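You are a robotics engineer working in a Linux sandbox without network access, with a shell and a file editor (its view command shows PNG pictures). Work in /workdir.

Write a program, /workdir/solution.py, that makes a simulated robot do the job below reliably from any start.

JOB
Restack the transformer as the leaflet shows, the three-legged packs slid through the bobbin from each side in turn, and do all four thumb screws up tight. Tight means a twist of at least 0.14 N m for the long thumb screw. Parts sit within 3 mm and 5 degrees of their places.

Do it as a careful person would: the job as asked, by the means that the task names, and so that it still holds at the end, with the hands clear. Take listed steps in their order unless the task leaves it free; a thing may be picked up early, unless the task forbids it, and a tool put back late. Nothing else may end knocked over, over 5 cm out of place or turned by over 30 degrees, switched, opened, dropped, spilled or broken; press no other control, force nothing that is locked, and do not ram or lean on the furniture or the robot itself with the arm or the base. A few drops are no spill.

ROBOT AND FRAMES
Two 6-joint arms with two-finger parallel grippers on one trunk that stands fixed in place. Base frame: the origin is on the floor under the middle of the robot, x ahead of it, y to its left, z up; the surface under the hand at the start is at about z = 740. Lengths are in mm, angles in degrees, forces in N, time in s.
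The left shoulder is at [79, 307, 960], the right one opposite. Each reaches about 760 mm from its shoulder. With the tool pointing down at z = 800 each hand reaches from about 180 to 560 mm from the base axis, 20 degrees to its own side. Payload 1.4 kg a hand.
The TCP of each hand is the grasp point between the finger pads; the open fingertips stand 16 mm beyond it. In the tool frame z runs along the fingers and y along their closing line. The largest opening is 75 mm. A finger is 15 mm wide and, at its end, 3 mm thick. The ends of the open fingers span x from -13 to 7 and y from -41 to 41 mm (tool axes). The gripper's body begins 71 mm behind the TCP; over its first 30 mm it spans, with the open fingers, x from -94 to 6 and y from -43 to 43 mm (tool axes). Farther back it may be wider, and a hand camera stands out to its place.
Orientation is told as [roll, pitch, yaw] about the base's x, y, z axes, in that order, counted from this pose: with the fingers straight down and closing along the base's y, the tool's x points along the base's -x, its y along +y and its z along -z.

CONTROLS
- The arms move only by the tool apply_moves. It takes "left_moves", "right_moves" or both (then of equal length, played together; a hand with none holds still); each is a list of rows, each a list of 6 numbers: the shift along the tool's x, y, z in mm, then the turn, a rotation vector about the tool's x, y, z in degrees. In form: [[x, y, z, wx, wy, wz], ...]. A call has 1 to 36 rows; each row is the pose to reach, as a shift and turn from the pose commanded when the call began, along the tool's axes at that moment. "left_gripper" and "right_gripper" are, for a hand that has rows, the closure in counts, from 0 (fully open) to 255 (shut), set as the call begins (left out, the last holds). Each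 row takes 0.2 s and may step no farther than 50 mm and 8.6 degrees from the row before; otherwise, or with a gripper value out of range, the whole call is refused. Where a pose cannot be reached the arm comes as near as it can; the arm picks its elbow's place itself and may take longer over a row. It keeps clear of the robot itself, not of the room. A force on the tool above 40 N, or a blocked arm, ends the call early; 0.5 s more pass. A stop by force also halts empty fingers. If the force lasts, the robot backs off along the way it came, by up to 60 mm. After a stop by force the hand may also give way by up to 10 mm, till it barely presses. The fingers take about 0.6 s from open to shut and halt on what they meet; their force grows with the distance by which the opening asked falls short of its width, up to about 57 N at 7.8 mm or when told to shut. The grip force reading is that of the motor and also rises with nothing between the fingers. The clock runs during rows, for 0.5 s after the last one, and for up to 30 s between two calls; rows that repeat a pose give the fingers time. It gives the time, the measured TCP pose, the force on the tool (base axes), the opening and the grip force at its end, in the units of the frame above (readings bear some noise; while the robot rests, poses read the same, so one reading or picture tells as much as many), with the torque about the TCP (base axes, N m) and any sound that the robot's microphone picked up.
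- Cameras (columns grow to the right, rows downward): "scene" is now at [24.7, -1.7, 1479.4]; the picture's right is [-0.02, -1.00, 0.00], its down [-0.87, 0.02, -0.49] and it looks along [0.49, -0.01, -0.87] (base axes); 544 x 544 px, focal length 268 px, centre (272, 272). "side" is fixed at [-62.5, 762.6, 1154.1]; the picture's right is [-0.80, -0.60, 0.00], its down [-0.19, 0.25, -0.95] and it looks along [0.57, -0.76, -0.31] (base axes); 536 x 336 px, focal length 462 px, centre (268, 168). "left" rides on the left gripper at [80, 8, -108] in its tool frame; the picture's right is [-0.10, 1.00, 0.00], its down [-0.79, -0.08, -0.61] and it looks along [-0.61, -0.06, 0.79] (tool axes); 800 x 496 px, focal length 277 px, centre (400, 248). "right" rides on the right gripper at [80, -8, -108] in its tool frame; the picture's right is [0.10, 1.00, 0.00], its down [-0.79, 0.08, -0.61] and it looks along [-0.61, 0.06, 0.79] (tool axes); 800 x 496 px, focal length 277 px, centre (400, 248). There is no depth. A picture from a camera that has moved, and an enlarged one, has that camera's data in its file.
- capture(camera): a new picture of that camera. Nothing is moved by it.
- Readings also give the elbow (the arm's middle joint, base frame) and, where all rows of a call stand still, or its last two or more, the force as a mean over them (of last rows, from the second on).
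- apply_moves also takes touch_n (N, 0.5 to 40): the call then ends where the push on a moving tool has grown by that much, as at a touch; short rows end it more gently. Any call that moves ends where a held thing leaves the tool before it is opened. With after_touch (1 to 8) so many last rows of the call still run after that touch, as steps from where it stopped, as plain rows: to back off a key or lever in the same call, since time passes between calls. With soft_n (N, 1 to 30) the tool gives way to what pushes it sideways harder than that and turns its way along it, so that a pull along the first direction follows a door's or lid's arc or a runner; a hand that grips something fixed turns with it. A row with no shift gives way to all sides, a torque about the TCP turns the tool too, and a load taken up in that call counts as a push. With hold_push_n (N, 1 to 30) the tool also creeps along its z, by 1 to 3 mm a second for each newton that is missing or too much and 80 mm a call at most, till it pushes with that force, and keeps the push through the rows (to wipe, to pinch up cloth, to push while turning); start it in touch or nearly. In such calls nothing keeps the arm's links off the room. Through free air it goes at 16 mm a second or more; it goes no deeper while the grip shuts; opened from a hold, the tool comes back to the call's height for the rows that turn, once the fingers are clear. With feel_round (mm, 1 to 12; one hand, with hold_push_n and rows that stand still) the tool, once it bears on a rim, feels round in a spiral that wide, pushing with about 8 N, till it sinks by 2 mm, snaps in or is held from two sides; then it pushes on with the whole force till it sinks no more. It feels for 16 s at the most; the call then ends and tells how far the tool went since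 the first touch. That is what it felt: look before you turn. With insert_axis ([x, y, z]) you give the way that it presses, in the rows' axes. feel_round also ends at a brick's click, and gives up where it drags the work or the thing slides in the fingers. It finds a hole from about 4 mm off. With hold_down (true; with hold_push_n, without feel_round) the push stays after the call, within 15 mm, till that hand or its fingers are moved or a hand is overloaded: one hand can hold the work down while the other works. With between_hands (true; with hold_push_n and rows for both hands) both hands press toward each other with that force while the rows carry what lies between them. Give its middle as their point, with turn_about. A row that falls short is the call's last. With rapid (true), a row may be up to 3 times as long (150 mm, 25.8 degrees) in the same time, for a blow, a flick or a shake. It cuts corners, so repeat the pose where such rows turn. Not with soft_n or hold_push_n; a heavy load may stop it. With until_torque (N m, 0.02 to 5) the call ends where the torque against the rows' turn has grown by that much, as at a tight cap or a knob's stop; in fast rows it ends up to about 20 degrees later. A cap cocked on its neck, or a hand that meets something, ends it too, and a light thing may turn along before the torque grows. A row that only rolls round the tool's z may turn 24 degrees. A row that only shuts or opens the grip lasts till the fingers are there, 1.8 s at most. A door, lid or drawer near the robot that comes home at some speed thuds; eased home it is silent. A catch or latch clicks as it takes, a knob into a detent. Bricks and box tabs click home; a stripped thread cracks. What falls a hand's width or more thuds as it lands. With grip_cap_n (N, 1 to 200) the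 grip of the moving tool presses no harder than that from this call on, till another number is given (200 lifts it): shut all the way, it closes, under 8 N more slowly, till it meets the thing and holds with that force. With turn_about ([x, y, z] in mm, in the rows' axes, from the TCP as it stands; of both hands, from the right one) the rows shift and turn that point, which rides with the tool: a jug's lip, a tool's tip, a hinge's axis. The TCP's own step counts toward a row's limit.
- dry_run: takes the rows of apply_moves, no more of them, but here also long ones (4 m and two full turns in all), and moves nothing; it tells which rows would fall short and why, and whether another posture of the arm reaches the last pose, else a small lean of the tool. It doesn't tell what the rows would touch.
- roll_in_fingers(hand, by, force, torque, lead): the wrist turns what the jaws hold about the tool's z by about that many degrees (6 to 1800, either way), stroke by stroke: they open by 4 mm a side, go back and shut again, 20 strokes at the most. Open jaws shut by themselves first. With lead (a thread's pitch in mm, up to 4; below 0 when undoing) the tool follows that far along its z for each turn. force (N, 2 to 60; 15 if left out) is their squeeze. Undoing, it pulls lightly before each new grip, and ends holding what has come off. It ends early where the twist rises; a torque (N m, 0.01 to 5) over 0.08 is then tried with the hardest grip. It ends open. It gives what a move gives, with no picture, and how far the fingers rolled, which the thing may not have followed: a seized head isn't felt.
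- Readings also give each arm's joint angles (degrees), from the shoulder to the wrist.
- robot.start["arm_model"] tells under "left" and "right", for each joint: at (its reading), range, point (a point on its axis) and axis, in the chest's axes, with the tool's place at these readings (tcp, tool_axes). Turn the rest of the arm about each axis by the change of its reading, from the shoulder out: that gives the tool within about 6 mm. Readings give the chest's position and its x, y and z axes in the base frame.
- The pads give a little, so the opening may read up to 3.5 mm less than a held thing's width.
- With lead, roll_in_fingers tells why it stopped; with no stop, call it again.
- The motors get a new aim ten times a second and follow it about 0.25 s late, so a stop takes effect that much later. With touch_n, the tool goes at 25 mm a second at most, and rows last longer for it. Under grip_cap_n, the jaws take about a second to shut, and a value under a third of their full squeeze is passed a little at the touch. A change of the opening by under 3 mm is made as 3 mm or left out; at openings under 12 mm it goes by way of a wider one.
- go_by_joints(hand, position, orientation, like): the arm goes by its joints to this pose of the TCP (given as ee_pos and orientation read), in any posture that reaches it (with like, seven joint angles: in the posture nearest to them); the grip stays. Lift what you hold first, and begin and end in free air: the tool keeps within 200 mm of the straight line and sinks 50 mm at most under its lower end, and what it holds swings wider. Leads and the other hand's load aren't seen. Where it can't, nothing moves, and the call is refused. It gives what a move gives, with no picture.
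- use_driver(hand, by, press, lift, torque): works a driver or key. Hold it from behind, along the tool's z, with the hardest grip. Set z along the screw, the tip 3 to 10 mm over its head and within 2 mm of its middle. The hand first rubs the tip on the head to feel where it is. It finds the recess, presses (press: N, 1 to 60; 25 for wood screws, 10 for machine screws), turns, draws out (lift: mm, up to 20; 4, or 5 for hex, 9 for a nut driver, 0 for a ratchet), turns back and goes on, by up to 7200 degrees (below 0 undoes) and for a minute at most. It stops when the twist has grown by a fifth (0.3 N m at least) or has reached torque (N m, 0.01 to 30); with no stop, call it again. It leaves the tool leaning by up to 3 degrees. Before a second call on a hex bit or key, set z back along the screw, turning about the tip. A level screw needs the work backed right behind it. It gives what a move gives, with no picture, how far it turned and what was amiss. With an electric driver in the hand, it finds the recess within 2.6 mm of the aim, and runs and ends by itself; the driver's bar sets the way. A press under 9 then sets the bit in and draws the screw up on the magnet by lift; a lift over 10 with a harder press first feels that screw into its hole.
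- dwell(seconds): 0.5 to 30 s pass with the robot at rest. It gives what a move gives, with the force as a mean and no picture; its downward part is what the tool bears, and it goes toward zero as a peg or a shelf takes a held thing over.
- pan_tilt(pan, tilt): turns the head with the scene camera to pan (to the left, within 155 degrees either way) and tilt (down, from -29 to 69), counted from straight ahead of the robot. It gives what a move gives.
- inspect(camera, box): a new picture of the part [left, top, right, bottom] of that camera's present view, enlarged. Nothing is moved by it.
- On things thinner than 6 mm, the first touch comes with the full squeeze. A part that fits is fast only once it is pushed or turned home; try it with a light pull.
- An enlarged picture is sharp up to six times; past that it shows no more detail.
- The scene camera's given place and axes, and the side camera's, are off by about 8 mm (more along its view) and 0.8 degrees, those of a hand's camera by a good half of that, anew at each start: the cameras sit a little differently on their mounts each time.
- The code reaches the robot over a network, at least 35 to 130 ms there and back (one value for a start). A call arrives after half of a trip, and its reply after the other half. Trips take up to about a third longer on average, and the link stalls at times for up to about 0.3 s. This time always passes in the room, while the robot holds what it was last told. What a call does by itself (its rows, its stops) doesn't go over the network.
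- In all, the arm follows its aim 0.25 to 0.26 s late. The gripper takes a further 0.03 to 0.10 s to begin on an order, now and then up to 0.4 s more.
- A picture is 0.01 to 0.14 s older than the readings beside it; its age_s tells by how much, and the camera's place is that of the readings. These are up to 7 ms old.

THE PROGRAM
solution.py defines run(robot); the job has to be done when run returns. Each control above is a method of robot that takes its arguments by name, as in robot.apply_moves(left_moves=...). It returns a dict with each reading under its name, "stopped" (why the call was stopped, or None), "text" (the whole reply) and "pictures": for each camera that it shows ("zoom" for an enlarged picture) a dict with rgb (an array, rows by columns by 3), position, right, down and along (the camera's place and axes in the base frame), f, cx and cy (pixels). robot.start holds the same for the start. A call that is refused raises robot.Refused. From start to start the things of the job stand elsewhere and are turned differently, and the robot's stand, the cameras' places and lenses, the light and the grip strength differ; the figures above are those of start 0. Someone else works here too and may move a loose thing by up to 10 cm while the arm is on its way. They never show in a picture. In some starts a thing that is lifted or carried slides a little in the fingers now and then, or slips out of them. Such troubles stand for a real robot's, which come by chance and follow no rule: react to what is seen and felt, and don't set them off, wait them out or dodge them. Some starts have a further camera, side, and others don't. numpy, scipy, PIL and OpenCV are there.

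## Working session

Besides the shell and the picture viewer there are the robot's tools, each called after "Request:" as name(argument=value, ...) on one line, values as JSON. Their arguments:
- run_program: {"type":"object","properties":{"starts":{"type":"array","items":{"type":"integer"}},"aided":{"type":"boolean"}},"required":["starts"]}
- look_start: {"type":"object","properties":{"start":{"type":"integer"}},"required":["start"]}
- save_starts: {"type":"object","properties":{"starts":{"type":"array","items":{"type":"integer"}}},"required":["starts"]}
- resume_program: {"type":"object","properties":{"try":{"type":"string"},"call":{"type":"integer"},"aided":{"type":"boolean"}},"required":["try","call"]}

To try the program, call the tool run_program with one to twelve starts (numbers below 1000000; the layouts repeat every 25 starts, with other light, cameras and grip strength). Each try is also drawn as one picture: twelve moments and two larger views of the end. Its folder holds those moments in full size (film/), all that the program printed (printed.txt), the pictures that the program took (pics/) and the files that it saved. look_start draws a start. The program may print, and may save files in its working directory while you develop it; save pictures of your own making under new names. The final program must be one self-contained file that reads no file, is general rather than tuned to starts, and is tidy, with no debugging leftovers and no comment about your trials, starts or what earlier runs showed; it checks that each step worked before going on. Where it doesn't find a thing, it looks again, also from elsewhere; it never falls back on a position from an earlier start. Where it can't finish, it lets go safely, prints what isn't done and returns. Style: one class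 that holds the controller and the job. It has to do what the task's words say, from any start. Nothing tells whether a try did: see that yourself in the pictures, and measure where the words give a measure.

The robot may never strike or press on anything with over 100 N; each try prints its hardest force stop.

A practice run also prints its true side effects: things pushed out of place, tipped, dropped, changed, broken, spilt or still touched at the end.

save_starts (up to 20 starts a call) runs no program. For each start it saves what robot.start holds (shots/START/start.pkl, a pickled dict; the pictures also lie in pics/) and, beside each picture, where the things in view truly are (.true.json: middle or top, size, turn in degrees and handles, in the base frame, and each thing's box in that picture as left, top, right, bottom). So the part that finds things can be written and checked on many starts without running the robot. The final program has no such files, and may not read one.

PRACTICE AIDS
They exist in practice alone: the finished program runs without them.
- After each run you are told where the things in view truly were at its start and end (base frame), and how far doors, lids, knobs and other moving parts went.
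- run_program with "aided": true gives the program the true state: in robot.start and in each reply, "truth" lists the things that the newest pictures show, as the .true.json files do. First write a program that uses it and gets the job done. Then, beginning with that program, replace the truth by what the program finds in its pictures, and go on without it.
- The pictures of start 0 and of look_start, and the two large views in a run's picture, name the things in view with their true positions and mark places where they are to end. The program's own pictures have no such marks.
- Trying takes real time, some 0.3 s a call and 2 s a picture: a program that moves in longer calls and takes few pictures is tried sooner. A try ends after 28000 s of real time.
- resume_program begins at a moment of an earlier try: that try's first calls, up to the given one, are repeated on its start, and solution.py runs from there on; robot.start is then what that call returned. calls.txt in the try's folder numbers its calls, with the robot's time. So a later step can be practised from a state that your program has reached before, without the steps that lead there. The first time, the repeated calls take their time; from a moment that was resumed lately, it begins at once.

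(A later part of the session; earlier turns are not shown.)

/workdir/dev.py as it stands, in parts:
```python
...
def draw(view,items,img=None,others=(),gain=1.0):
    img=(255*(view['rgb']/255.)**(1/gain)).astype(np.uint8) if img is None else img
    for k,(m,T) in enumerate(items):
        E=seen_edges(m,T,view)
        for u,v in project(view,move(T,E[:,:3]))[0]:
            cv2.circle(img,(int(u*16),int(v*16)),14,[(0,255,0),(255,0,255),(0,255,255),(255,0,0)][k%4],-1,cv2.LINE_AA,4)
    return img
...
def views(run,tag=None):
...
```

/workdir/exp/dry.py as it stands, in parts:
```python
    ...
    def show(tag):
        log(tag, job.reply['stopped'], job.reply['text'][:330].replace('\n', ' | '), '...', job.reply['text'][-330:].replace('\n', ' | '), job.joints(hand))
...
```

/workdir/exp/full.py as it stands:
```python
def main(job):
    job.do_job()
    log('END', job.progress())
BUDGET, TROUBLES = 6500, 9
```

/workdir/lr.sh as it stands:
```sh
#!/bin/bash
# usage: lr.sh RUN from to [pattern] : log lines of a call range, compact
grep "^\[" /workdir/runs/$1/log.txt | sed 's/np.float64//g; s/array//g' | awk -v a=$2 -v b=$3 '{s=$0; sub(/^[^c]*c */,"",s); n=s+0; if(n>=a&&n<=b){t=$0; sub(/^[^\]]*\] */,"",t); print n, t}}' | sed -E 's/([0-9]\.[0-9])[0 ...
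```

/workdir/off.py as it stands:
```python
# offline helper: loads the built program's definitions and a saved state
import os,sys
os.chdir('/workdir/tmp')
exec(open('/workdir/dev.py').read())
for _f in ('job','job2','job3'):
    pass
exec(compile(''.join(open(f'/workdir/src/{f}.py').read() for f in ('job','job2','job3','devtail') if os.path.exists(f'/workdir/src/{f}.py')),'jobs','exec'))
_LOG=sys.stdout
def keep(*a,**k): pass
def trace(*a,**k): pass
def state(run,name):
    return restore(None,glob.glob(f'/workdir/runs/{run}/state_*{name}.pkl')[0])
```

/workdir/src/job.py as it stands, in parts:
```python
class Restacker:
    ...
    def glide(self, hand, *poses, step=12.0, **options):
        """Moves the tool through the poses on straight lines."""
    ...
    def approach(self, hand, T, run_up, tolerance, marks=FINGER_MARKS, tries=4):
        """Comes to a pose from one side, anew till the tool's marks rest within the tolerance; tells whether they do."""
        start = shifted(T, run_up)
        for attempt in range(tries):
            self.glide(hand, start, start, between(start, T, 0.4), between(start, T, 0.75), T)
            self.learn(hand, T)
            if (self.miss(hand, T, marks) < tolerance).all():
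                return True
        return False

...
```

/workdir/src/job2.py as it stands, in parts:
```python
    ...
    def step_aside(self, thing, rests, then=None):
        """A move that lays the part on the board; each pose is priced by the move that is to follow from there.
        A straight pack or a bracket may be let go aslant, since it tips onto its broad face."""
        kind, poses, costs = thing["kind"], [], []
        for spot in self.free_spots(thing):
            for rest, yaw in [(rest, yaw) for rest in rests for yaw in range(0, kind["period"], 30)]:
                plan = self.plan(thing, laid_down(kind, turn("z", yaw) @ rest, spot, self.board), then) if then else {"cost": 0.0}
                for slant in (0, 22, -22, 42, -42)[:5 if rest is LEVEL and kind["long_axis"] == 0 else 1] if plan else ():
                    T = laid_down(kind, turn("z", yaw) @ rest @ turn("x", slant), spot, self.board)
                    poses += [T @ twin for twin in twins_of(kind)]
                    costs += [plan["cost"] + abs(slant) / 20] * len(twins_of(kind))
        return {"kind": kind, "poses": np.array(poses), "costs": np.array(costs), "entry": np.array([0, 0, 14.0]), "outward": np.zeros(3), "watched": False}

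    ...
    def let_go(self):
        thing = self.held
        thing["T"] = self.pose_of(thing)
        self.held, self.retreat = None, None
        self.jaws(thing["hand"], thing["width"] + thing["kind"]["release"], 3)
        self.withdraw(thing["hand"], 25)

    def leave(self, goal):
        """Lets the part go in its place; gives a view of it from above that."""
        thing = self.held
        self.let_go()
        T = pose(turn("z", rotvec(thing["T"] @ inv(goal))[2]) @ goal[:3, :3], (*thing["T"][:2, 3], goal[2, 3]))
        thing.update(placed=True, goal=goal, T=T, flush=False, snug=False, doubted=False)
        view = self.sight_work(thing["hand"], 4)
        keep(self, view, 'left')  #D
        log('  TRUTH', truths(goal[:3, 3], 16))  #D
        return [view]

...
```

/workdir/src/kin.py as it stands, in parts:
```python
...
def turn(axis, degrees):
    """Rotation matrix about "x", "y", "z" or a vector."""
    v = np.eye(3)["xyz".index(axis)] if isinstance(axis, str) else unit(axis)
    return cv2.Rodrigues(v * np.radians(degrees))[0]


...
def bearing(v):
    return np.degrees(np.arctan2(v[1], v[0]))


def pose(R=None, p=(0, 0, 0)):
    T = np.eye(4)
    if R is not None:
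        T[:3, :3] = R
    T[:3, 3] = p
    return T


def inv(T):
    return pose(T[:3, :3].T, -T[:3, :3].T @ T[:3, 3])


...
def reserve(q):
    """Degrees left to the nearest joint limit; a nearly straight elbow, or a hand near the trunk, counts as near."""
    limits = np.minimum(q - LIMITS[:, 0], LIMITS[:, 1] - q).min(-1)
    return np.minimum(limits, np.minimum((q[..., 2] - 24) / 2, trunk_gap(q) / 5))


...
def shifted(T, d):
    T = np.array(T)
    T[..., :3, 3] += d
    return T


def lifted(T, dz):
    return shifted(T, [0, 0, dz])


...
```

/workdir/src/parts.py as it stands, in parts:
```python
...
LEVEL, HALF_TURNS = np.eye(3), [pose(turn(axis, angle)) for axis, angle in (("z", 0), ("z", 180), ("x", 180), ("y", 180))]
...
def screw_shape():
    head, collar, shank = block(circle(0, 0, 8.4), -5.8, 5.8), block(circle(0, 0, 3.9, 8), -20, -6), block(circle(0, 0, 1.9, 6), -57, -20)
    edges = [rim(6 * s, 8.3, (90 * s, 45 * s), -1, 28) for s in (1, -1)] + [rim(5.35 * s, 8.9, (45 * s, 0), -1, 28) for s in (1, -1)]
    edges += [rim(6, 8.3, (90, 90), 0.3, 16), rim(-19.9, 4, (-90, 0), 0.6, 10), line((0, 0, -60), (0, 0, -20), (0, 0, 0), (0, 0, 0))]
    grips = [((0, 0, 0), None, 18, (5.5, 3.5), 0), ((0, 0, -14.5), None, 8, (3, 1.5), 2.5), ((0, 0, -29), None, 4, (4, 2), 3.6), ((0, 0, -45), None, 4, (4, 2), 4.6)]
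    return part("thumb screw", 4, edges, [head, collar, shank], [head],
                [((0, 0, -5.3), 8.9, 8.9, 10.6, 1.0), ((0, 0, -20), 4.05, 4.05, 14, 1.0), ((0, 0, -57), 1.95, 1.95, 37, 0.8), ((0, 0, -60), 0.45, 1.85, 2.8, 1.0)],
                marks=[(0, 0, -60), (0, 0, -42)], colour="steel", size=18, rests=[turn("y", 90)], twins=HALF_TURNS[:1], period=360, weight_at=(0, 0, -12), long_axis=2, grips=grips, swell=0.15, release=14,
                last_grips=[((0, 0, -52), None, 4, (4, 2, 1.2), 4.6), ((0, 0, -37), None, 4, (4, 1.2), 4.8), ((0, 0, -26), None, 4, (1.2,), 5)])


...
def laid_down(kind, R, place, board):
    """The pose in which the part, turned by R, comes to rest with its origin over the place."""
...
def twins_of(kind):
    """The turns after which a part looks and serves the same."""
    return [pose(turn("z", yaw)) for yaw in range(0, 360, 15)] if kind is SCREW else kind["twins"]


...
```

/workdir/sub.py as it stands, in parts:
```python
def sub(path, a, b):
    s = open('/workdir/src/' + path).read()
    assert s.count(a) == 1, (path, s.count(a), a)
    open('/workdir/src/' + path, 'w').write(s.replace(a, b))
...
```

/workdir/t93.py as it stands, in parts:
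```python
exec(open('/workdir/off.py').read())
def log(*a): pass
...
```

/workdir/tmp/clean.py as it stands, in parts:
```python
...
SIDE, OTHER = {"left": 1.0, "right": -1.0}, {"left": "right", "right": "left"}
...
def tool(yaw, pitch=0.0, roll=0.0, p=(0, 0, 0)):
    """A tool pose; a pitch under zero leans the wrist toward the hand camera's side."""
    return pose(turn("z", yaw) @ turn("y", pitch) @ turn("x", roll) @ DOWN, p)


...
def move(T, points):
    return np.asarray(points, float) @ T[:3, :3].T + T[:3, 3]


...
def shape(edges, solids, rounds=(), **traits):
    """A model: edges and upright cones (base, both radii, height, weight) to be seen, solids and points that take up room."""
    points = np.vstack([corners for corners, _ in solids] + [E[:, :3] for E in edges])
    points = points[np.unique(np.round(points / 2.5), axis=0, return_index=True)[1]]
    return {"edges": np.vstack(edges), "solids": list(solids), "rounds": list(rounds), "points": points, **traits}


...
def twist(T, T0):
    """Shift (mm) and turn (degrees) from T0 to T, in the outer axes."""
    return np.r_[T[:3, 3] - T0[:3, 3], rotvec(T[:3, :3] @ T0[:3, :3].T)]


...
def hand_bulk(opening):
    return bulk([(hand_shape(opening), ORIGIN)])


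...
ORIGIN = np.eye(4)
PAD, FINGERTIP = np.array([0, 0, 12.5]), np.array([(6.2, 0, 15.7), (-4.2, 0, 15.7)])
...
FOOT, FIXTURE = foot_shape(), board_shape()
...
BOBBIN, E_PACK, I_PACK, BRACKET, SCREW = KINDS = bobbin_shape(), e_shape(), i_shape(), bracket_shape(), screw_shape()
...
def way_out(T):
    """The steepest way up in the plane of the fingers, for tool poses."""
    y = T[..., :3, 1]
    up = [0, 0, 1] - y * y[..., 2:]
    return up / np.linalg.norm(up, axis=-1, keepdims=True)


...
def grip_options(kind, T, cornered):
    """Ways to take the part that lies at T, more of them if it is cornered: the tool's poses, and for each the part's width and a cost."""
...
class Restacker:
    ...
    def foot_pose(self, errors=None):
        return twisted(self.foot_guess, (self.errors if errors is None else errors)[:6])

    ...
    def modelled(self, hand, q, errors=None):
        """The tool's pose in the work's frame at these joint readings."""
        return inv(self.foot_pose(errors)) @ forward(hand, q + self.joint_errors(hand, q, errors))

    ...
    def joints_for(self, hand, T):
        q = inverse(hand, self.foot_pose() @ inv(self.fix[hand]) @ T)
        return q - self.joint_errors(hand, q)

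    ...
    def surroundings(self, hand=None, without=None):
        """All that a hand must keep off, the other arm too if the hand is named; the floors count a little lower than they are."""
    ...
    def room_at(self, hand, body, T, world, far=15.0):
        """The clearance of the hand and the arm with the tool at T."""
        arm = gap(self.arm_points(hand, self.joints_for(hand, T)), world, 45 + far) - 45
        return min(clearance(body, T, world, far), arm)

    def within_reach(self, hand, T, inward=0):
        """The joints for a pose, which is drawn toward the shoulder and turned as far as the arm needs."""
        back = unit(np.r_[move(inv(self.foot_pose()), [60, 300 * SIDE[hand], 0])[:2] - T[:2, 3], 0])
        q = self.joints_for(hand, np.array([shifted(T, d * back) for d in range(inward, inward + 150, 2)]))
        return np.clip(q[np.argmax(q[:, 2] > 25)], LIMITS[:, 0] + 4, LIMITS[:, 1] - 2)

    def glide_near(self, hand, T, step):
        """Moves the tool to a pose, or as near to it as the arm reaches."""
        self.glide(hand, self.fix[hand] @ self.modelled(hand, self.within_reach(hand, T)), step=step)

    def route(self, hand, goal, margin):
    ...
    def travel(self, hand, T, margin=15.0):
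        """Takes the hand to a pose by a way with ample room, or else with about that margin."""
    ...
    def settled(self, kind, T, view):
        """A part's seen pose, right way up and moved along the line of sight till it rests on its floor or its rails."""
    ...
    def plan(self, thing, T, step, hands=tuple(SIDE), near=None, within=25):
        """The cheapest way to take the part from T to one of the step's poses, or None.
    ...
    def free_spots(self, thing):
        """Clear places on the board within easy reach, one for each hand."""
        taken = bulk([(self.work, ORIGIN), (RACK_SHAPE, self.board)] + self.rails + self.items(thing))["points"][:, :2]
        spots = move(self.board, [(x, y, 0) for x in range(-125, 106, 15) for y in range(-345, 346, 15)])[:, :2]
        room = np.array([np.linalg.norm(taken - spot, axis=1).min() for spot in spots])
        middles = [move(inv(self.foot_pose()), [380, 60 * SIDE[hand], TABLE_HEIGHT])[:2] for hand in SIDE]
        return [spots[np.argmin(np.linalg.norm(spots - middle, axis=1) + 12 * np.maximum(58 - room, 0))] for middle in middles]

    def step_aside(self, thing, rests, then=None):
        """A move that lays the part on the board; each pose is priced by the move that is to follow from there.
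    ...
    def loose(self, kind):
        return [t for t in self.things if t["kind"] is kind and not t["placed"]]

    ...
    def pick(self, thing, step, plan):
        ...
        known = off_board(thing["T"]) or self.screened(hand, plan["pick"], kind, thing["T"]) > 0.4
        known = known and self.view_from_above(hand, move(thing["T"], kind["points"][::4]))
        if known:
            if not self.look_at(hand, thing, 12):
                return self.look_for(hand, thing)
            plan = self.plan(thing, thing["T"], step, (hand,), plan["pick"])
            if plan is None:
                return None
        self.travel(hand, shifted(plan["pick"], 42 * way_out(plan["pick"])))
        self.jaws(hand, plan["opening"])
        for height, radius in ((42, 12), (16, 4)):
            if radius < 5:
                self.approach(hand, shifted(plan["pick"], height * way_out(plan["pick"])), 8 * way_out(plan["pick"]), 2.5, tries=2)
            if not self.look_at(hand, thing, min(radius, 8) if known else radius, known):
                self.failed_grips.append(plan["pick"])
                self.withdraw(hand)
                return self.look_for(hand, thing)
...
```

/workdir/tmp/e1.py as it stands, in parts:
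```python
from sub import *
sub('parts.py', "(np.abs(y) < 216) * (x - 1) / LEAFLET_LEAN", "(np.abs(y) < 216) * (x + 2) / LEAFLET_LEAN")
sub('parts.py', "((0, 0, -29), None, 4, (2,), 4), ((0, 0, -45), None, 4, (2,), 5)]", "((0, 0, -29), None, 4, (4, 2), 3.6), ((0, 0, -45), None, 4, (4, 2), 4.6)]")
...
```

Request:
resume_program(try="045_start123", call=660)

```text
start 123: the program ran to its end; ended at 1342 s after 130 calls; force stops 0; side effects: none; picture: runs/046_start123/film.png
truly, at the start (base frame, mm): wound bobbin middle [411.0, 51.0, 779.0], turned 172.0 degrees; straight core pack middle [415.0, 285.0, 763.0], turned -90.0 degrees; three-legged core pack middle [415.0, -135.0, 763.0], turned -90.0 degrees; straight core pack middle [415.0, -225.0, 763.0], turned -90.0 degrees; three-legged core pack middle [415.0, 195.0, 763.0], turned 90.0 degrees; straight core pack middle [520.0, 285.0, 763.0], turned -90.0 degrees; three-legged core pack middle [520.0, -135.0, 763.0], turned -90.0 degrees; straight core pack middle [520.0, -225.0, 763.0], turned -90.0 degrees; three-legged core pack middle [520.0, 195.0, 763.0], turned 90.0 degrees; clamp bracket middle [394.0, -312.0, 759.0], turned -28.0 degrees; clamp bracket middle [444.0, 406.0, 759.0], turned -71.0 degrees; long thumb screw middle [625.0, 3.0, 758.0], turned 53.0 degrees; long thumb screw middle [658.0, 148.0, 753.0], turned 127.0 degrees; long thumb screw middle [584.0, -155.0, 758.0], turned 10.0 degrees; transformer parts board middle [500.0, 30.0, 766.0], turned -90.0 degrees; transformer foot middle [510.0, 30.0, 763.0], turned -90.0 degrees
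truly, at the end (base frame, mm): wound bobbin middle [510.0, 30.0, 791.0], turned -90.0 degrees; straight core pack middle [510.0, 52.0, 778.0], turned -90.0 degrees; three-legged core pack middle [510.0, 25.0, 778.0], turned -90.0 degrees; straight core pack middle [510.0, 8.0, 786.0], turned -90.0 degrees; three-legged core pack middle [510.0, 36.0, 786.0], turned 90.0 degrees; straight core pack middle [510.0, 8.0, 802.0], turned -90.0 degrees; three-legged core pack middle [510.0, 25.0, 794.0], turned -90.0 degrees; straight core pack middle [510.0, 53.0, 794.0], turned -90.0 degrees; three-legged core pack middle [510.0, 36.0, 802.0], turned 90.0 degrees; clamp bracket middle [510.0, 55.0, 813.0], turned 90.0 degrees; clamp bracket middle [510.0, 6.0, 813.0], turned -91.0 degrees; long thumb screw middle [538.0, 52.0, 806.0], turned 59.0 degrees; long thumb screw middle [483.0, 52.0, 806.0], turned 150.0 degrees; long thumb screw middle [538.0, 8.0, 806.0], turned -150.0 degrees; long thumb screw middle [666.0, -156.0, 753.0], turned -74.0 degrees; transformer parts board middle [500.0, 30.0, 766.0], turned -90.0 degrees
                             ~~~~~~~~~~~~^^^^^^^^^^^^^^^^^
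  File "solution.py", line 1673, in look_at
    view = self.picture(hand, move(thing["T"], thing["kind"]["points"]), 55)
  File "solution.py", line 1241, in picture
    reply = self.robot.inspect(camera=camera, box=[int(v) for v in np.r_[corner, corner + size]])
  File "solution.py", line 2543, in call
    raise Enough()
<run_path>.Enough
```

```bash
cd /workdir; cat tmp/t72.txt; W=150 ./lr.sh 046_start123 0 2000 "STEP|ASIDE|refit th|anew|found|options|gripped|board|TROUBLE|head" | head -120
```

```text
035_start0 [0, 0, 0, 0, 1] bad [] miss [('long ', [135.0, -189.0, -16.0])] [221. -25.  -6.] 27
035_start3 [0, 0, 0, 0, 0] bad [] miss [] [227.  18.   6.] 23
043_start5 [0, 0, 0, 0, 0] bad [] miss [] [187.   0.   0.] 25
035_start12 [0, 0, 0, 0, 0] bad [] miss [] [196.  64.   4.] 27
043_start18 [0, 0, 0, 0, 1] bad [] miss [] [188.   0.   0.] 26
043_start23 [0, 0, 0, 0, 0] bad [('thumb', [180.0, -158.0, -28.0], 31)] miss [('long ', [159.0, -181.0, -16.0])] [188.   4.   0.] 20
660 options 0 []
660 options 1 []
660 options 2 []
660 options 3 [8.1, 15.5]
660 ASIDE thumb screw left 7.1 [162.7 133.7 -25. -50.9 82.3 48.4] [-10. 70. 52. 18. 101. 10.] [-39. 30. 121. 0. 88. 24.]
663 board 0.4 166 [-2.2 10.2 -1.1 -0.0 0.0 0.3]
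663 refit thumb screw 0.7 122 [-3.0 10.3 -0.4 -0.8 0.4 2.4]
666 board 0.5 195 [2.2 7.8 -1.8 0.0 -0.0 -0.0]
666 refit thumb screw 0.6 124 [-0.2 1.0 -0.2 -0.2 0.0 -0.8]
668 board 0.7 183 [-0.4 -0.0 -0.8 0.0 -0.0 -0.0]
668 refit thumb screw 0.7 116 [0.2 -0.1 0.3 0.5 -0.0 0.2]
670 gripped 10.9 57.5
679 options 0 [1.0]
679 STEP thumb screw left 1.0 [-125.4 30.4 -11.5 -10.3 78.8 37.3] [-29. 52. 79. 56. 94. -59.] [-24. 31. 131. -48. 109. 6.]
682 board 0.5 425 [-2.5 1.9 -0.2 0.0 0.1 0.0]
682 refit thumb screw 0.8 134 [0.2 0.1 -0.0 -0.5 1.2 -1.4]
684 board 0.6 450 [-0.6 -0.9 -1.2 0.0 0.0 -0.1]
684 refit thumb screw 0.8 139 [0.0 0.0 0.1 0.4 -0.9 0.0]
686 gripped 16.2 56.8
721 options 0 []
721 options 1 []
721 options 2 []
721 options 3 [15.5]
721 ASIDE thumb screw right 14.5 [137.4 -171.7 -13. -101.9 28.9 114.9] [16. 75. 36. 37. 101. 14.] [43. 48. 86. 23. 67. -43.]
724 board 0.5 305 [-0.4 -3.1 -1.8 -0.0 -0.3 0. ]
724 refit thumb screw 0.6 136 [-2.1 1.9 -0.5 1.1 1.7 -2.4]
724 TROUBLE a pose is out of the right arm's reach [] 
735 options 0 []
735 options 1 []
735 options 2 []
735 options 3 [16.6]
735 ASIDE thumb screw right 15.6 [135.3 -170.1 -13. -98.2 30.2 114.8] [15. 71. 48. 21. 103. 14.] [42. 50. 88. 11. 60. -40.]
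737 board 0.6 290 [-0.3 -3.9 -1.8 -0. -0.3 -0.1]
737 refit thumb screw 0.6 126 [-1.8 -2.0 -0.4 1.3 1.9 1.9]
737 anew 0.6 [-1.9 -2.2 1.9 3.9 6.5 3.1]
740 board 0.7 73 [-0.7 -0.2 -2.8 -0.1 0.0 0.1]
742 board 0.5 136 [-0.5 -0.2 0.3 -0.0 -0.0 0. ]
747 gripped 0.0 43.6
761 found thumb screw 0.5 [134.8 -176.2 -13. -85.1 28.6 119.9] 1 -1 1
761 options 0 []
761 options 1 []
761 options 2 []
761 options 3 []
763 board 0.4 317 [-1.0 1.4 -0.9 -0.0 -0.2 0.1]
763 refit thumb screw 0.6 148 [1.4 2.0 -0.5 -0.1 -0.0 -0.3]
764 found thumb screw 0.7 [136.0 -173.7 -13. -84.4 29.4 119.0] 1 -1 1
764 TROUBLE no hand can take a thumb screw [] 
775 options 0 []
775 options 1 []
775 options 2 []
775 options 3 []
777 board 0.5 314 [-0.9 1.6 -1.3 -0.0 -0.3 0.2]
777 refit thumb screw 0.7 150 [0.2 0.0 -1.4 0.6 0.7 0.4]
778 found thumb screw 0.7 [137.2 -172.6 -13. -84.5 29.3 119.1] 1 -1 1
778 TROUBLE no hand can take a thumb screw [] 
789 options 0 []
789 options 1 []
789 options 2 []
789 options 3 []
```

```bash
cd /workdir && ls runs/046_start123/*.pkl; cat > t94.py <<'E'
exec(open('/workdir/off.py').read())
def log(*a): pass
run='046_start123'; job=state(run,'p19'); ims=[]; done=set()
for v in views(run):
    if v['call'] in (724,737,740,742,763,777) and v['tag']=='look' and v['call'] not in done:
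        done.add(v['call'])
        ths=[dict(t,kind=KINDS[t['kind']]) for t in v['things']]
        th=[t for t in ths if not t['placed']][0]
        print(v['call'],v['T'][:3,3].round(),th['T'][:3,3].round(1),move(th['T'],(0,0,-60)).round(1))
        im=draw(v,[(FIXTURE,job.board),(SCREW,th['T'])],gain=1.4); im=cv2.resize(im,(600,int(600*im.shape[0]/im.shape[1])),interpolation=cv2.INTER_AREA); cv2.putText(im,str(v['call']),(5,25),0,0.8,(255,255,0),2); ims.append(im)
show(ims,2)
print(twist(job.leaflet,ORIGIN), job.foot_pose()[:3,3])
E
export OMP_NUM_THREADS=1; python3 t94.py || (sed -i "s/p19/p18/" t94.py; python3 t94.py); W=200 ./lr.sh 046_start123 721 761 | head -40
```

```text
runs/046_start123/state_0679_p17.pkl
runs/046_start123/state_0721_p18.pkl
runs/046_start123/views.pkl
724 [ 136. -279.  204.] [ 137.5 -171.8  -13. ] [ 188.1 -203.1  -20.2]
737 [ 130. -271.  205.] [ 135.3 -170.2  -13. ] [ 184.3 -203.5  -22.3]
740 [  45. -199.   67.] [ 133.5 -172.4  -13. ] [ 183.3 -203.8  -24.7]
742 [  43. -201.   36.] [ 133.5 -172.4  -13. ] [ 183.3 -203.8  -24.7]
763 [ 115. -209.  221.] [ 134.9 -176.2  -13. ] [ 180.  -210.4  -32.8]
777 [ 118. -206.  221.] [ 136.1 -173.7  -13. ] [ 180.5 -208.9  -32.8]
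[188.   4. -34.   0.   0.   0.] [520.84  21.93 773.89]
721 work right 0.6 230 [0. -0.3 0.2 -0.0 0.0 -0.0]
721 screw 0.5 129 [-27.0 19.2 -1.3] [-2.5 -0.5] centre [-27.3 20.6 31.6] []
721 placed bracket 0.4 334 [0.3 -0.1 -0.9]
721 CHECKPOINT p18
721 options 0 []
721 options 1 []
721 options 2 []
721 options 3 [15.5]
721 ASIDE thumb screw right 14.5 [137.4 -171.7 -13. -101.9 28.9 114.9] [16. 75. 36. 37. 101. 14.] [43. 48. 86. 23. 67. -43.]
724 board 0.5 305 [-0.4 -3.1 -1.8 -0.0 -0.3 0. ]
724 refit thumb screw 0.6 136 [-2.1 1.9 -0.5 1.1 1.7 -2.4]
724 TROUBLE a pose is out of the right arm's reach [] 
735 foot 0.5 279 [0.2 0.3 0.0 0. 0. -0.0]
735 options 0 []
735 options 1 []
735 options 2 []
735 options 3 [16.6]
735 ASIDE thumb screw right 15.6 [135.3 -170.1 -13. -98.2 30.2 114.8] [15. 71. 48. 21. 103. 14.] [42. 50. 88. 11. 60. -40.]
737 board 0.6 290 [-0.3 -3.9 -1.8 -0. -0.3 -0.1]
737 refit thumb screw 0.6 126 [-1.8 -2.0 -0.4 1.3 1.9 1.9]
737 anew 0.6 [-1.9 -2.2 1.9 3.9 6.5 3.1]
740 board 0.7 73 [-0.7 -0.2 -2.8 -0.1 0.0 0.1]
742 board 0.5 136 [-0.5 -0.2 0.3 -0.0 -0.0 0. ]
746 at pick [0.9 0.3 -0.0 0.0 -0.1 -0.0]
747 gripped 0.0 43.6
759 foot 0.5 278 [0.2 0.3 0.0 0. 0. -0.0]
761 found thumb screw 0.5 [134.8 -176.2 -13. -85.1 28.6 119.9] 1 -1 1
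761 options 0 []
761 options 1 []
761 options 2 []
761 options 3 []Traceback (most recent call last):
  File "/workdir/t94.py", line 3, in <module>
    run='046_start123'; job=state(run,'p19'); ims=[]; done=set()
                            ~~~~~^^^^^^^^^^^
  File "<string>", line 12, in state
IndexError: list index out of range
```

View /workdir/tmp/a.png

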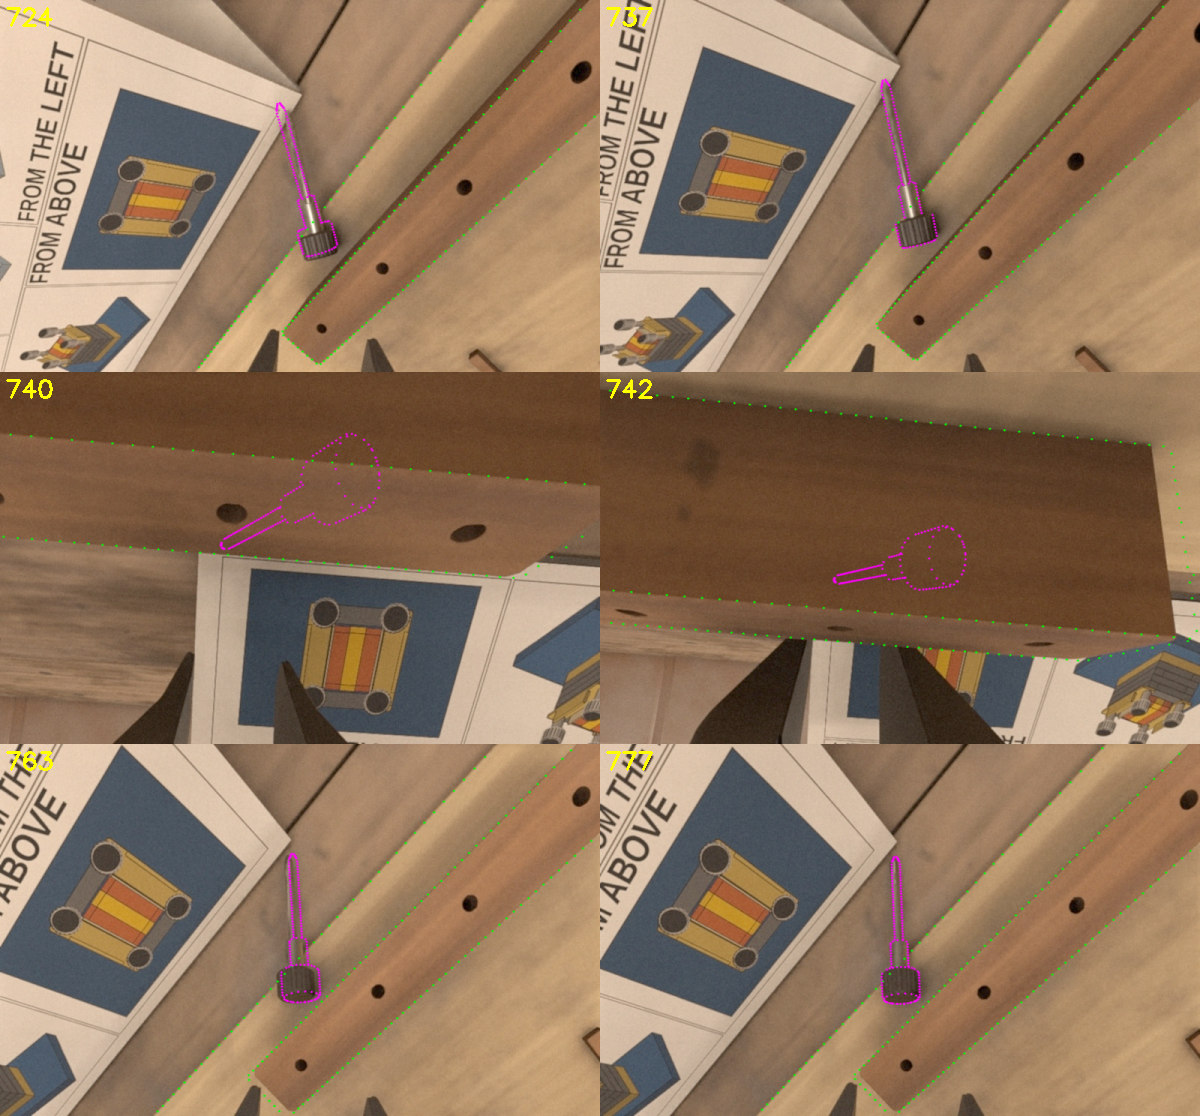

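```bash
cd /workdir && cat > t95.py <<'E'
exec(open('/workdir/off.py').read())
def log(*a): pass
run='046_start123'; job=state(run,'p18')
th=job.loose(SCREW)[0]
def mk(h,t):
    d=np.subtract(h,t); return pose(turn('z',bearing(d))@turn('y',90-np.degrees(np.arcsin(d[2]/np.linalg.norm(d)))),h)
for h,t in (((133.5,-172.4,-13),(183.3,-203.8,-24.7)),((133.5,-172.4,-13),(184.3,-202.8,-20.5)),((135.5,-174.7,-13),(180.5,-208.9,-32.8))):
    T=th['T']=mk(h,t); world=job.surroundings(without=th)
    picks,widths,costs=grip_options(SCREW,T,True); q=job.joints_for('right',picks)
    left=np.minimum(reserve(q),reserve(job.joints_for('right',shifted(picks,40*way_out(picks))))+3)
    rows=[]
    for i in np.flatnonzero(left>0.5):
        r=job.room_at('right',hand_bulk(int(widths[i])),picks[i],world,6)
        if r>-2.5:
            r2=[round(min(job.room_at('right',hand_bulk(int(widths[i]+sp+14*abs(picks[i,:3,1]@T[:3,2]))),shifted(picks[i],d*way_out(picks[i])),world,6) for d in (0,14,34)),1) for sp in (6,12)]
            rows.append((round(min(r2[0]+2,left[i]),1),round(left[i],1),round(r,1),r2,widths[i],round(costs[i],1),move(inv(T),move(picks[i],PAD)).round(),'skew',round(np.degrees(np.arcsin(picks[i,:3,1]@T[:3,2]))),'roll',round(np.degrees(np.arcsin(picks[i,2,1]))),q[i].round()))
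    print(h,t,len(rows))
    for r in sorted(rows,key=lambda r:-r[0])[:9]: print('  ',re.sub(r'np.\w+|array','',str(r)))
    th['cornered']=True
    p=job.plan(th,T,job.step_aside(th,SCREW['rests']))
    if p: print(' PLAN',p['width'],p['opening'],move(inv(T),move(p['pick'],PAD)).round(),'skew',round(np.degrees(np.arcsin(p['pick'][:3,1]@T[:3,2]))),'roll',round(np.degrees(np.arcsin(p['pick'][2,1]))),job.joints_for('right',p['pick']).round(), move(inv(p['pick']),move(T,[(0,0,-60),(0,0,-40),(0,0,-20)])).round())
E
export OMP_NUM_THREADS=1; sed -i '2i import re' t95.py; time python3 t95.py
```

```text
(133.5, -172.4, -13) (183.3, -203.8, -24.7) 124
   (8, (11.1), 6, [6, 6], (4), (8.9), ([ -2.,   0., -52.]), 'skew', 29, 'roll', 0, ([ 15.,  73.,  46.,  21., 102.,  12.]))
   (8, (11.1), 6, [6, 6], (4), (9.6), ([ -4.,   0., -51.]), 'skew', 29, 'roll', 0, ([ 15.,  72.,  46.,  21., 102.,  12.]))
   (8, (11.0), 6, [6, 6], (4), (10.3), ([ -5.,   0., -51.]), 'skew', 29, 'roll', 0, ([ 15.,  72.,  46.,  21., 102.,  12.]))
   (7.3, (12.8), 5.3, [5.3, 5.3], (4), (9.6), ([ -4.,  -0., -44.]), 'skew', 29, 'roll', 0, ([ 15.,  71.,  50.,  20., 102.,  12.]))
   (5.9, (12.8), 4.2, [3.9, 3.8], (4), (8.9), ([ -2.,  -0., -45.]), 'skew', 29, 'roll', 0, ([ 15.,  71.,  50.,  20., 102.,  12.]))
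   ((5.7), (5.7), 6.0, [5.2, 4.8], (4), (9.3), ([ -2.,   0., -45.]), 'skew', 29, 'roll', 14, ([11., 77., 35., 32., 89., 20.]))
   ((5.7), (5.7), 6, [5.9, 5.3], (4), (10.0), ([ -4.,   1., -45.]), 'skew', 29, 'roll', 14, ([11., 76., 35., 33., 88., 20.]))
   (4.9, (14.6), 3.1, [2.9, 2.8], (4), (9.8), ([ -5.,   0., -36.]), 'skew', 29, 'roll', 0, ([ 16.,  69.,  53.,  18., 102.,  13.]))
   (4.8, (8.6), 4.0, [2.8, 2.2], (4), (10.2), ([ -5.,   1., -37.]), 'skew', 29, 'roll', 14, ([11., 73., 41., 30., 89., 20.]))
 PLAN 4 30 [ -4.  -0. -44.] skew 29 roll 0 [ 15.  71.  50.  20. 102.  12.] [[-4. -7. 27.]
 [ 6.  2. 12.]
 [16. 12. -2.]]
(133.5, -172.4, -13) (184.3, -202.8, -20.5) 165
   (8, (12.7), 6, [6, 6], (4), (8.9), ([ -3.,   0., -45.]), 'skew', 30, 'roll', 0, ([ 15.,  71.,  49.,  20., 101.,  11.]))
   (8, (12.6), 6, [6, 6], (4), (9.6), ([ -4.,   0., -44.]), 'skew', 30, 'roll', 0, ([ 15.,  70.,  49.,  20., 101.,  11.]))
   (8, (10.8), 6, [6, 6], (4), (8.9), ([ -3.,  -0., -52.]), 'skew', 30, 'roll', 0, ([ 14.,  72.,  46.,  21., 101.,  11.]))
   (8, (10.8), 6, [6, 6], (4), (9.6), ([ -4.,  -0., -51.]), 'skew', 30, 'roll', 0, ([ 14.,  72.,  46.,  22., 101.,  11.]))
   (8, (10.8), 6, [6, 6], (4), (10.3), ([ -5.,  -0., -51.]), 'skew', 30, 'roll', 0, ([ 14.,  72.,  46.,  22., 101.,  11.]))
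   (7.7, (14.5), 5.7, [5.7, 5.6], (4), (9.8), ([ -5.,  -0., -36.]), 'skew', 30, 'roll', 0, ([ 15.,  68.,  53.,  18., 101.,  11.]))
   ((7.7), (7.7), 6, [5.8, 5.2], (4), (10.2), ([ -5.,   1., -37.]), 'skew', 29, 'roll', 14, ([11., 74., 39., 31., 87., 18.]))
   (7.4, (15.1), 5.4, [5.4, 5.4], (4), (11.0), ([ -5.,   1., -52.]), 'skew', 29, 'roll', 14, ([11., 69., 54., 14., 89., 18.]))
   (7.0, (7.2), 5.6, [5.0, 4.3], (4), (7.7), ([ -4.,   0., -44.]), 'skew', 15, 'roll', 0, ([ 17.,  75.,  38.,  30., 112.,  25.]))
 PLAN 4 30 [ -5.  -0. -36.] skew 30 roll 0 [ 15.  68.  53.  18. 101.  11.] [[ -9. -11.  32.]
 [  2.  -1.  18.]
 [ 13.   8.   5.]]
(135.5, -174.7, -13) (180.5, -208.9, -32.8) 44
   (4.0, (11.1), 2.2, [2.0, 1.7], (4), (10.3), ([ -5.,   0., -50.]), 'skew', 28, 'roll', 0, ([ 15.,  73.,  46.,  22., 105.,  16.]))
   (3.4, (11.1), 1.4, [1.4, 1.2], (4), (9.6), ([ -4.,   0., -51.]), 'skew', 28, 'roll', 0, ([ 15.,  73.,  46.,  21., 105.,  16.]))
   (2.9, (5.6), 2.3, [0.9, 0.2], (4), (10.7), ([ -5.,   1., -51.]), 'skew', 28, 'roll', 13, ([11., 77., 35., 32., 93., 25.]))
   (2.1, (5.6), 1.5, [0.1, -0.5], (4), (10.0), ([ -4.,   1., -51.]), 'skew', 28, 'roll', 13, ([11., 78., 35., 32., 93., 25.]))
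   (1.6, (7.9), 0.7, [-0.4, -1.0], (4), (10.0), ([ -4.,   1., -44.]), 'skew', 28, 'roll', 13, ([11., 75., 40., 30., 93., 25.]))
   (1.5, (2.6), 0.4, [-0.5, -1.3], (4), (8.4), ([ -5.,   0., -50.]), 'skew', 14, 'roll', 0, ([ 17.,  81.,  29.,  35., 116.,  30.]))
   (1.5, (11.1), -0.5, [-0.5, -0.5], (4), (8.9), ([ -2.,   0., -51.]), 'skew', 28, 'roll', 0, ([ 15.,  73.,  46.,  21., 105.,  16.]))
   (1.3, (12.5), -0.1, [-0.7, -0.7], (4), (9.6), ([ -4.,   0., -44.]), 'skew', 28, 'roll', 0, ([ 15.,  71.,  49.,  20., 106.,  16.]))
   ((1.3), (1.3), 0.7, [0.1, -0.3], (4), (9.0), ([ -5.,  -0., -24.]), 'skew', 28, 'roll', 0, ([ 16.,  78.,  29.,  41., 103.,  19.]))
real	0m21.690s
user	0m21.181s
sys	0m0.085s
```

```bash
cd /workdir && python3 - <<'E'
from sub import *
sub('job2.py','''        A straight pack or a bracket may be let go aslant, since it tips onto its broad face."""''','''        A straight pack or a bracket may be let go aslant, since it tips onto its broad face, and a screw from a little higher."""''')
sub('job2.py','''                for slant in (0, 22, -22, 42, -42)[:5 if rest is LEVEL and kind["long_axis"] == 0 else 1] if plan else ():
                    T = laid_down(kind, turn("z", yaw) @ rest @ turn("x", slant), spot, self.board)
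                    poses += [T @ twin for twin in twins_of(kind)]
                    costs += [plan["cost"] + abs(slant) / 20] * len(twins_of(kind))
''','''                ways = [(slant, 0) for slant in (0, 22, -22, 42, -42)[:5 if rest is LEVEL and kind["long_axis"] == 0 else 1]]
                for slant, height in ways + [(0, 5)] * (kind is SCREW) if plan else ():
                    T = lifted(laid_down(kind, turn("z", yaw) @ rest @ turn("x", slant), spot, self.board), height)
                    poses += [T @ twin for twin in twins_of(kind)]
                    costs += [plan["cost"] + abs(slant) / 20 + height / 5] * len(twins_of(kind))
''')
sub('parts.py','''                last_grips=[((0, 0, -52), None, 4, (4, 2, 1.2), 4.6), ''','''                last_grips=[((0, 0, -46), None, 4, (11, 7), 2.8), ((0, 0, -52), None, 4, (4, 2, 1.2), 4.6), ''')
sub('job2.py','''        self.let_go()
        if thing["kind"]["long_axis"] == 0 and''','''        self.let_go()
        if thing["kind"] is SCREW:
            thing["T"] = laid_down(SCREW, thing["T"][:3, :3], thing["T"][:2, 3], self.board)
        elif thing["kind"]["long_axis"] == 0 and''')
sub('job.py','''        for attempt in range(tries):
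            self.glide(hand, start''','''        for _ in range(tries):
            self.glide(hand, start''')
E
sed -i 's/^    for r in sorted(rows.*$/    pass/; s/^    for i in np.flatnonzero(left>0.5):/    for i in []:/; s/^    p=job.plan/    t0=time.time(); p=job.plan/' t95.py; echo "    print(time.time()-t0, p and (p['cost'],p['goal'][:3,3].round(1),move(p['pick'],FINGERTIP).round(1)))" >> t95.py; export OMP_NUM_THREADS=1; time python3 t95.py
```

```text
(133.5, -172.4, -13) (183.3, -203.8, -24.7) 0
 PLAN 4 30 [ -4.   0. -51.] skew 29 roll 0 [ 15.  72.  46.  21. 102.  12.] [[-1. -4. 22.]
 [ 9.  6.  7.]
 [19. 16. -7.]]
5.177112102508545 (np.float64(13.256030329910853), array([-125. ,   30. ,   -7.2]), array([[ 174.2, -199.5,  -25.1],
       [ 181.9, -199.8,  -18.2]]))
(133.5, -172.4, -13) (184.3, -202.8, -20.5) 0
 PLAN 4 27 [ -4.  -0. -51.] skew 15 roll 0 [ 16.  78.  33.  32. 112.  24.] [[-2. -2. 22.]
 [11.  3.  7.]
 [23.  8. -8.]]
7.535833835601807 (np.float64(12.454183624566506), array([-125. ,   30. ,   -7.2]), array([[ 175.4, -198.2,  -21.5],
       [ 182.8, -200.3,  -14.6]]))
(135.5, -174.7, -13) (180.5, -208.9, -32.8) 0
 PLAN 4 30 [ -4.   0. -51.] skew 28 roll 0 [ 15.  73.  46.  21. 105.  16.] [[-0. -4. 22.]
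 [ 8.  6.  6.]
 [15. 15. -9.]]
2.6699838638305664 (np.float64(15.87049105640075), array([-125. ,  -90. ,   -7.2]), array([[ 172.1, -204.1,  -32.2],
       [ 179.8, -205.1,  -25.2]]))
real	0m17.840s
user	0m17.296s
sys	0m0.212s
```

```bash
cd /workdir && python3 - <<'E'
from sub import *
sub('job2.py','''ways + [(0, 5)] * (kind is SCREW) if plan else ():''','''ways + [(0, 6)] * (kind is SCREW) if plan else ():''')
sub('parts.py','''((0, 0, -46), None, 4, (11, 7), 2.8)''','''((0, 0, -50), None, 4, (8, 6), 2.0)''')
E
export OMP_NUM_THREADS=1; time python3 t95.py
```

```text
(133.5, -172.4, -13) (183.3, -203.8, -24.7) 0
 PLAN 4 30 [ -1.   0. -50.] skew 29 roll 0 [ 15.  72.  47.  20. 102.  12.] [[-5. -5. 20.]
 [ 5.  5.  6.]
 [15. 15. -9.]]
4.925234794616699 (np.float64(12.419604796668766), array([-125. ,   30. ,   -6.2]), array([[ 172.5, -198.5,  -28.7],
       [ 180.2, -198.8,  -21.8]]))
(133.5, -172.4, -13) (184.3, -202.8, -20.5) 0
 PLAN 4 30 [ -1.  -0. -50.] skew 30 roll 0 [ 15.  72.  47.  21. 101.  11.] [[-5. -5. 20.]
 [ 6.  5.  6.]
 [17. 15. -7.]]
5.5869317054748535 (np.float64(11.686453616955902), array([-125. ,  -90. ,   -6.2]), array([[ 173.6, -197.8,  -25.3],
       [ 181.3, -198. ,  -18.3]]))
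(135.5, -174.7, -13) (180.5, -208.9, -32.8) 0
 PLAN 4 30 [ -4.   0. -51.] skew 28 roll 0 [ 15.  73.  46.  21. 105.  16.] [[-0. -4. 22.]
 [ 8.  6.  6.]
 [15. 15. -9.]]
2.517976999282837 (np.float64(15.670515038801696), array([-125. ,  -90. ,   -6.2]), array([[ 172.1, -204.1,  -32.2],
       [ 179.8, -205.1,  -25.2]]))
real	0m15.803s
user	0m15.238s
sys	0m0.190s
```

```bash
cd /workdir && python3 - <<'E'
from sub import *
sub('job.py','''    def glide_near(self, hand, T, step):
        """Moves the tool to a pose, or as near to it as the arm reaches."""
        self.glide(hand, self.fix[hand] @ self.modelled(hand, self.within_reach(hand, T)), step=step)
''','''    def nearest(self, hand, T):
        """A pose, or the nearest to it that the arm reaches."""
        return self.fix[hand] @ self.modelled(hand, self.within_reach(hand, T))

    def glide_near(self, hand, T, step):
        self.glide(hand, self.nearest(hand, T), step=step)
''')
sub('job2.py','''        self.travel(hand, shifted(plan["pick"], 42 * way_out(plan["pick"])))''','''        self.travel(hand, self.nearest(hand, shifted(plan["pick"], 42 * way_out(plan["pick"]))))''')
E
cat > t96.py <<'E'
exec(open('/workdir/off.py').read())
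def log(*a): pass
job=state('046_start123','p18')
for h in SIDE:
    for T in (tool(0,-15,0,(0,0,50)),tool(30,-25,0,(-100,-100,20)),tool(0,-40,0,(170,-190,20))):
        print(h,twist(job.nearest(h,T),T).round(2))
th=job.loose(SCREW)[0]
print(tool(0,-15,0,(*job.free_spots(th)[True],70)).round(1))
print(twist(laid_down(SCREW,th['T'][:3,:3],(0,200),job.board),ORIGIN))
# a pack dropped between an E's rails, one on its own rail, one across an E's rails
v={'T':pose(None,(-435,-30,705))}
E=[R for m,R in job.rails if m is E_PACK['rails']][0]; I=[R for m,R in job.rails if m is I_PACK['rails']][0]
for name,T in (('between',E@pose(None,(0,2.5,-7))),('between seen high',E@pose(None,(-2,2.5,-3))),('own',I),('across',E@pose(turn('z',90),(0,0,-1))),('floor',pose(None,(-120,0,-13)))):
    print(name,job.settled(I_PACK,T,v)[2,3].round(1))
print(job.settled(E_PACK,E,v)[2,3],job.settled(E_PACK,shifted(E,(12,5,0)),v)[2,3])
E
export OMP_NUM_THREADS=1; python3 t96.py; python3 final.py tmp/clean.py | head -1; python3 unused.py tmp/clean.py; rm -rf tmp/src_v11; cp -r src tmp/src_v11; ./build.sh exp/full.py
```

```text
left [-0.1   0.06 -0.01  0.01  0.02  0.  ]
left [-0.08  0.09 -0.02  0.02  0.02  0.  ]
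left [-242.01  198.65  -44.37   25.19   30.71    0.09]
right [-22.69 -16.41  -0.    -0.     0.    -0.  ]
right [-0.01 -0.   -0.01 -0.    0.   -0.  ]
right [-0. -0. -0. -0.  0. -0.]
[[  -1.     0.     0.3 -125. ]
 [   0.     1.     0.   -90. ]
 [  -0.3    0.    -1.    70. ]
 [   0.     0.     0.     1. ]]
[   0.    200.    -12.52 -101.93   28.99  114.99]
between -18.2
between seen high -18.2
own -11.2
across -11.2
floor -18.2
-11.17 -11.17
2463 lines
undefined set()
longest [(204, 661), (194, 640), (184, 625), (181, 662), (179, 617), (168, 579), (165, 658), (163, 660), (162, 2167), (162, 650), (160, 1658), (160, 1656)]
```

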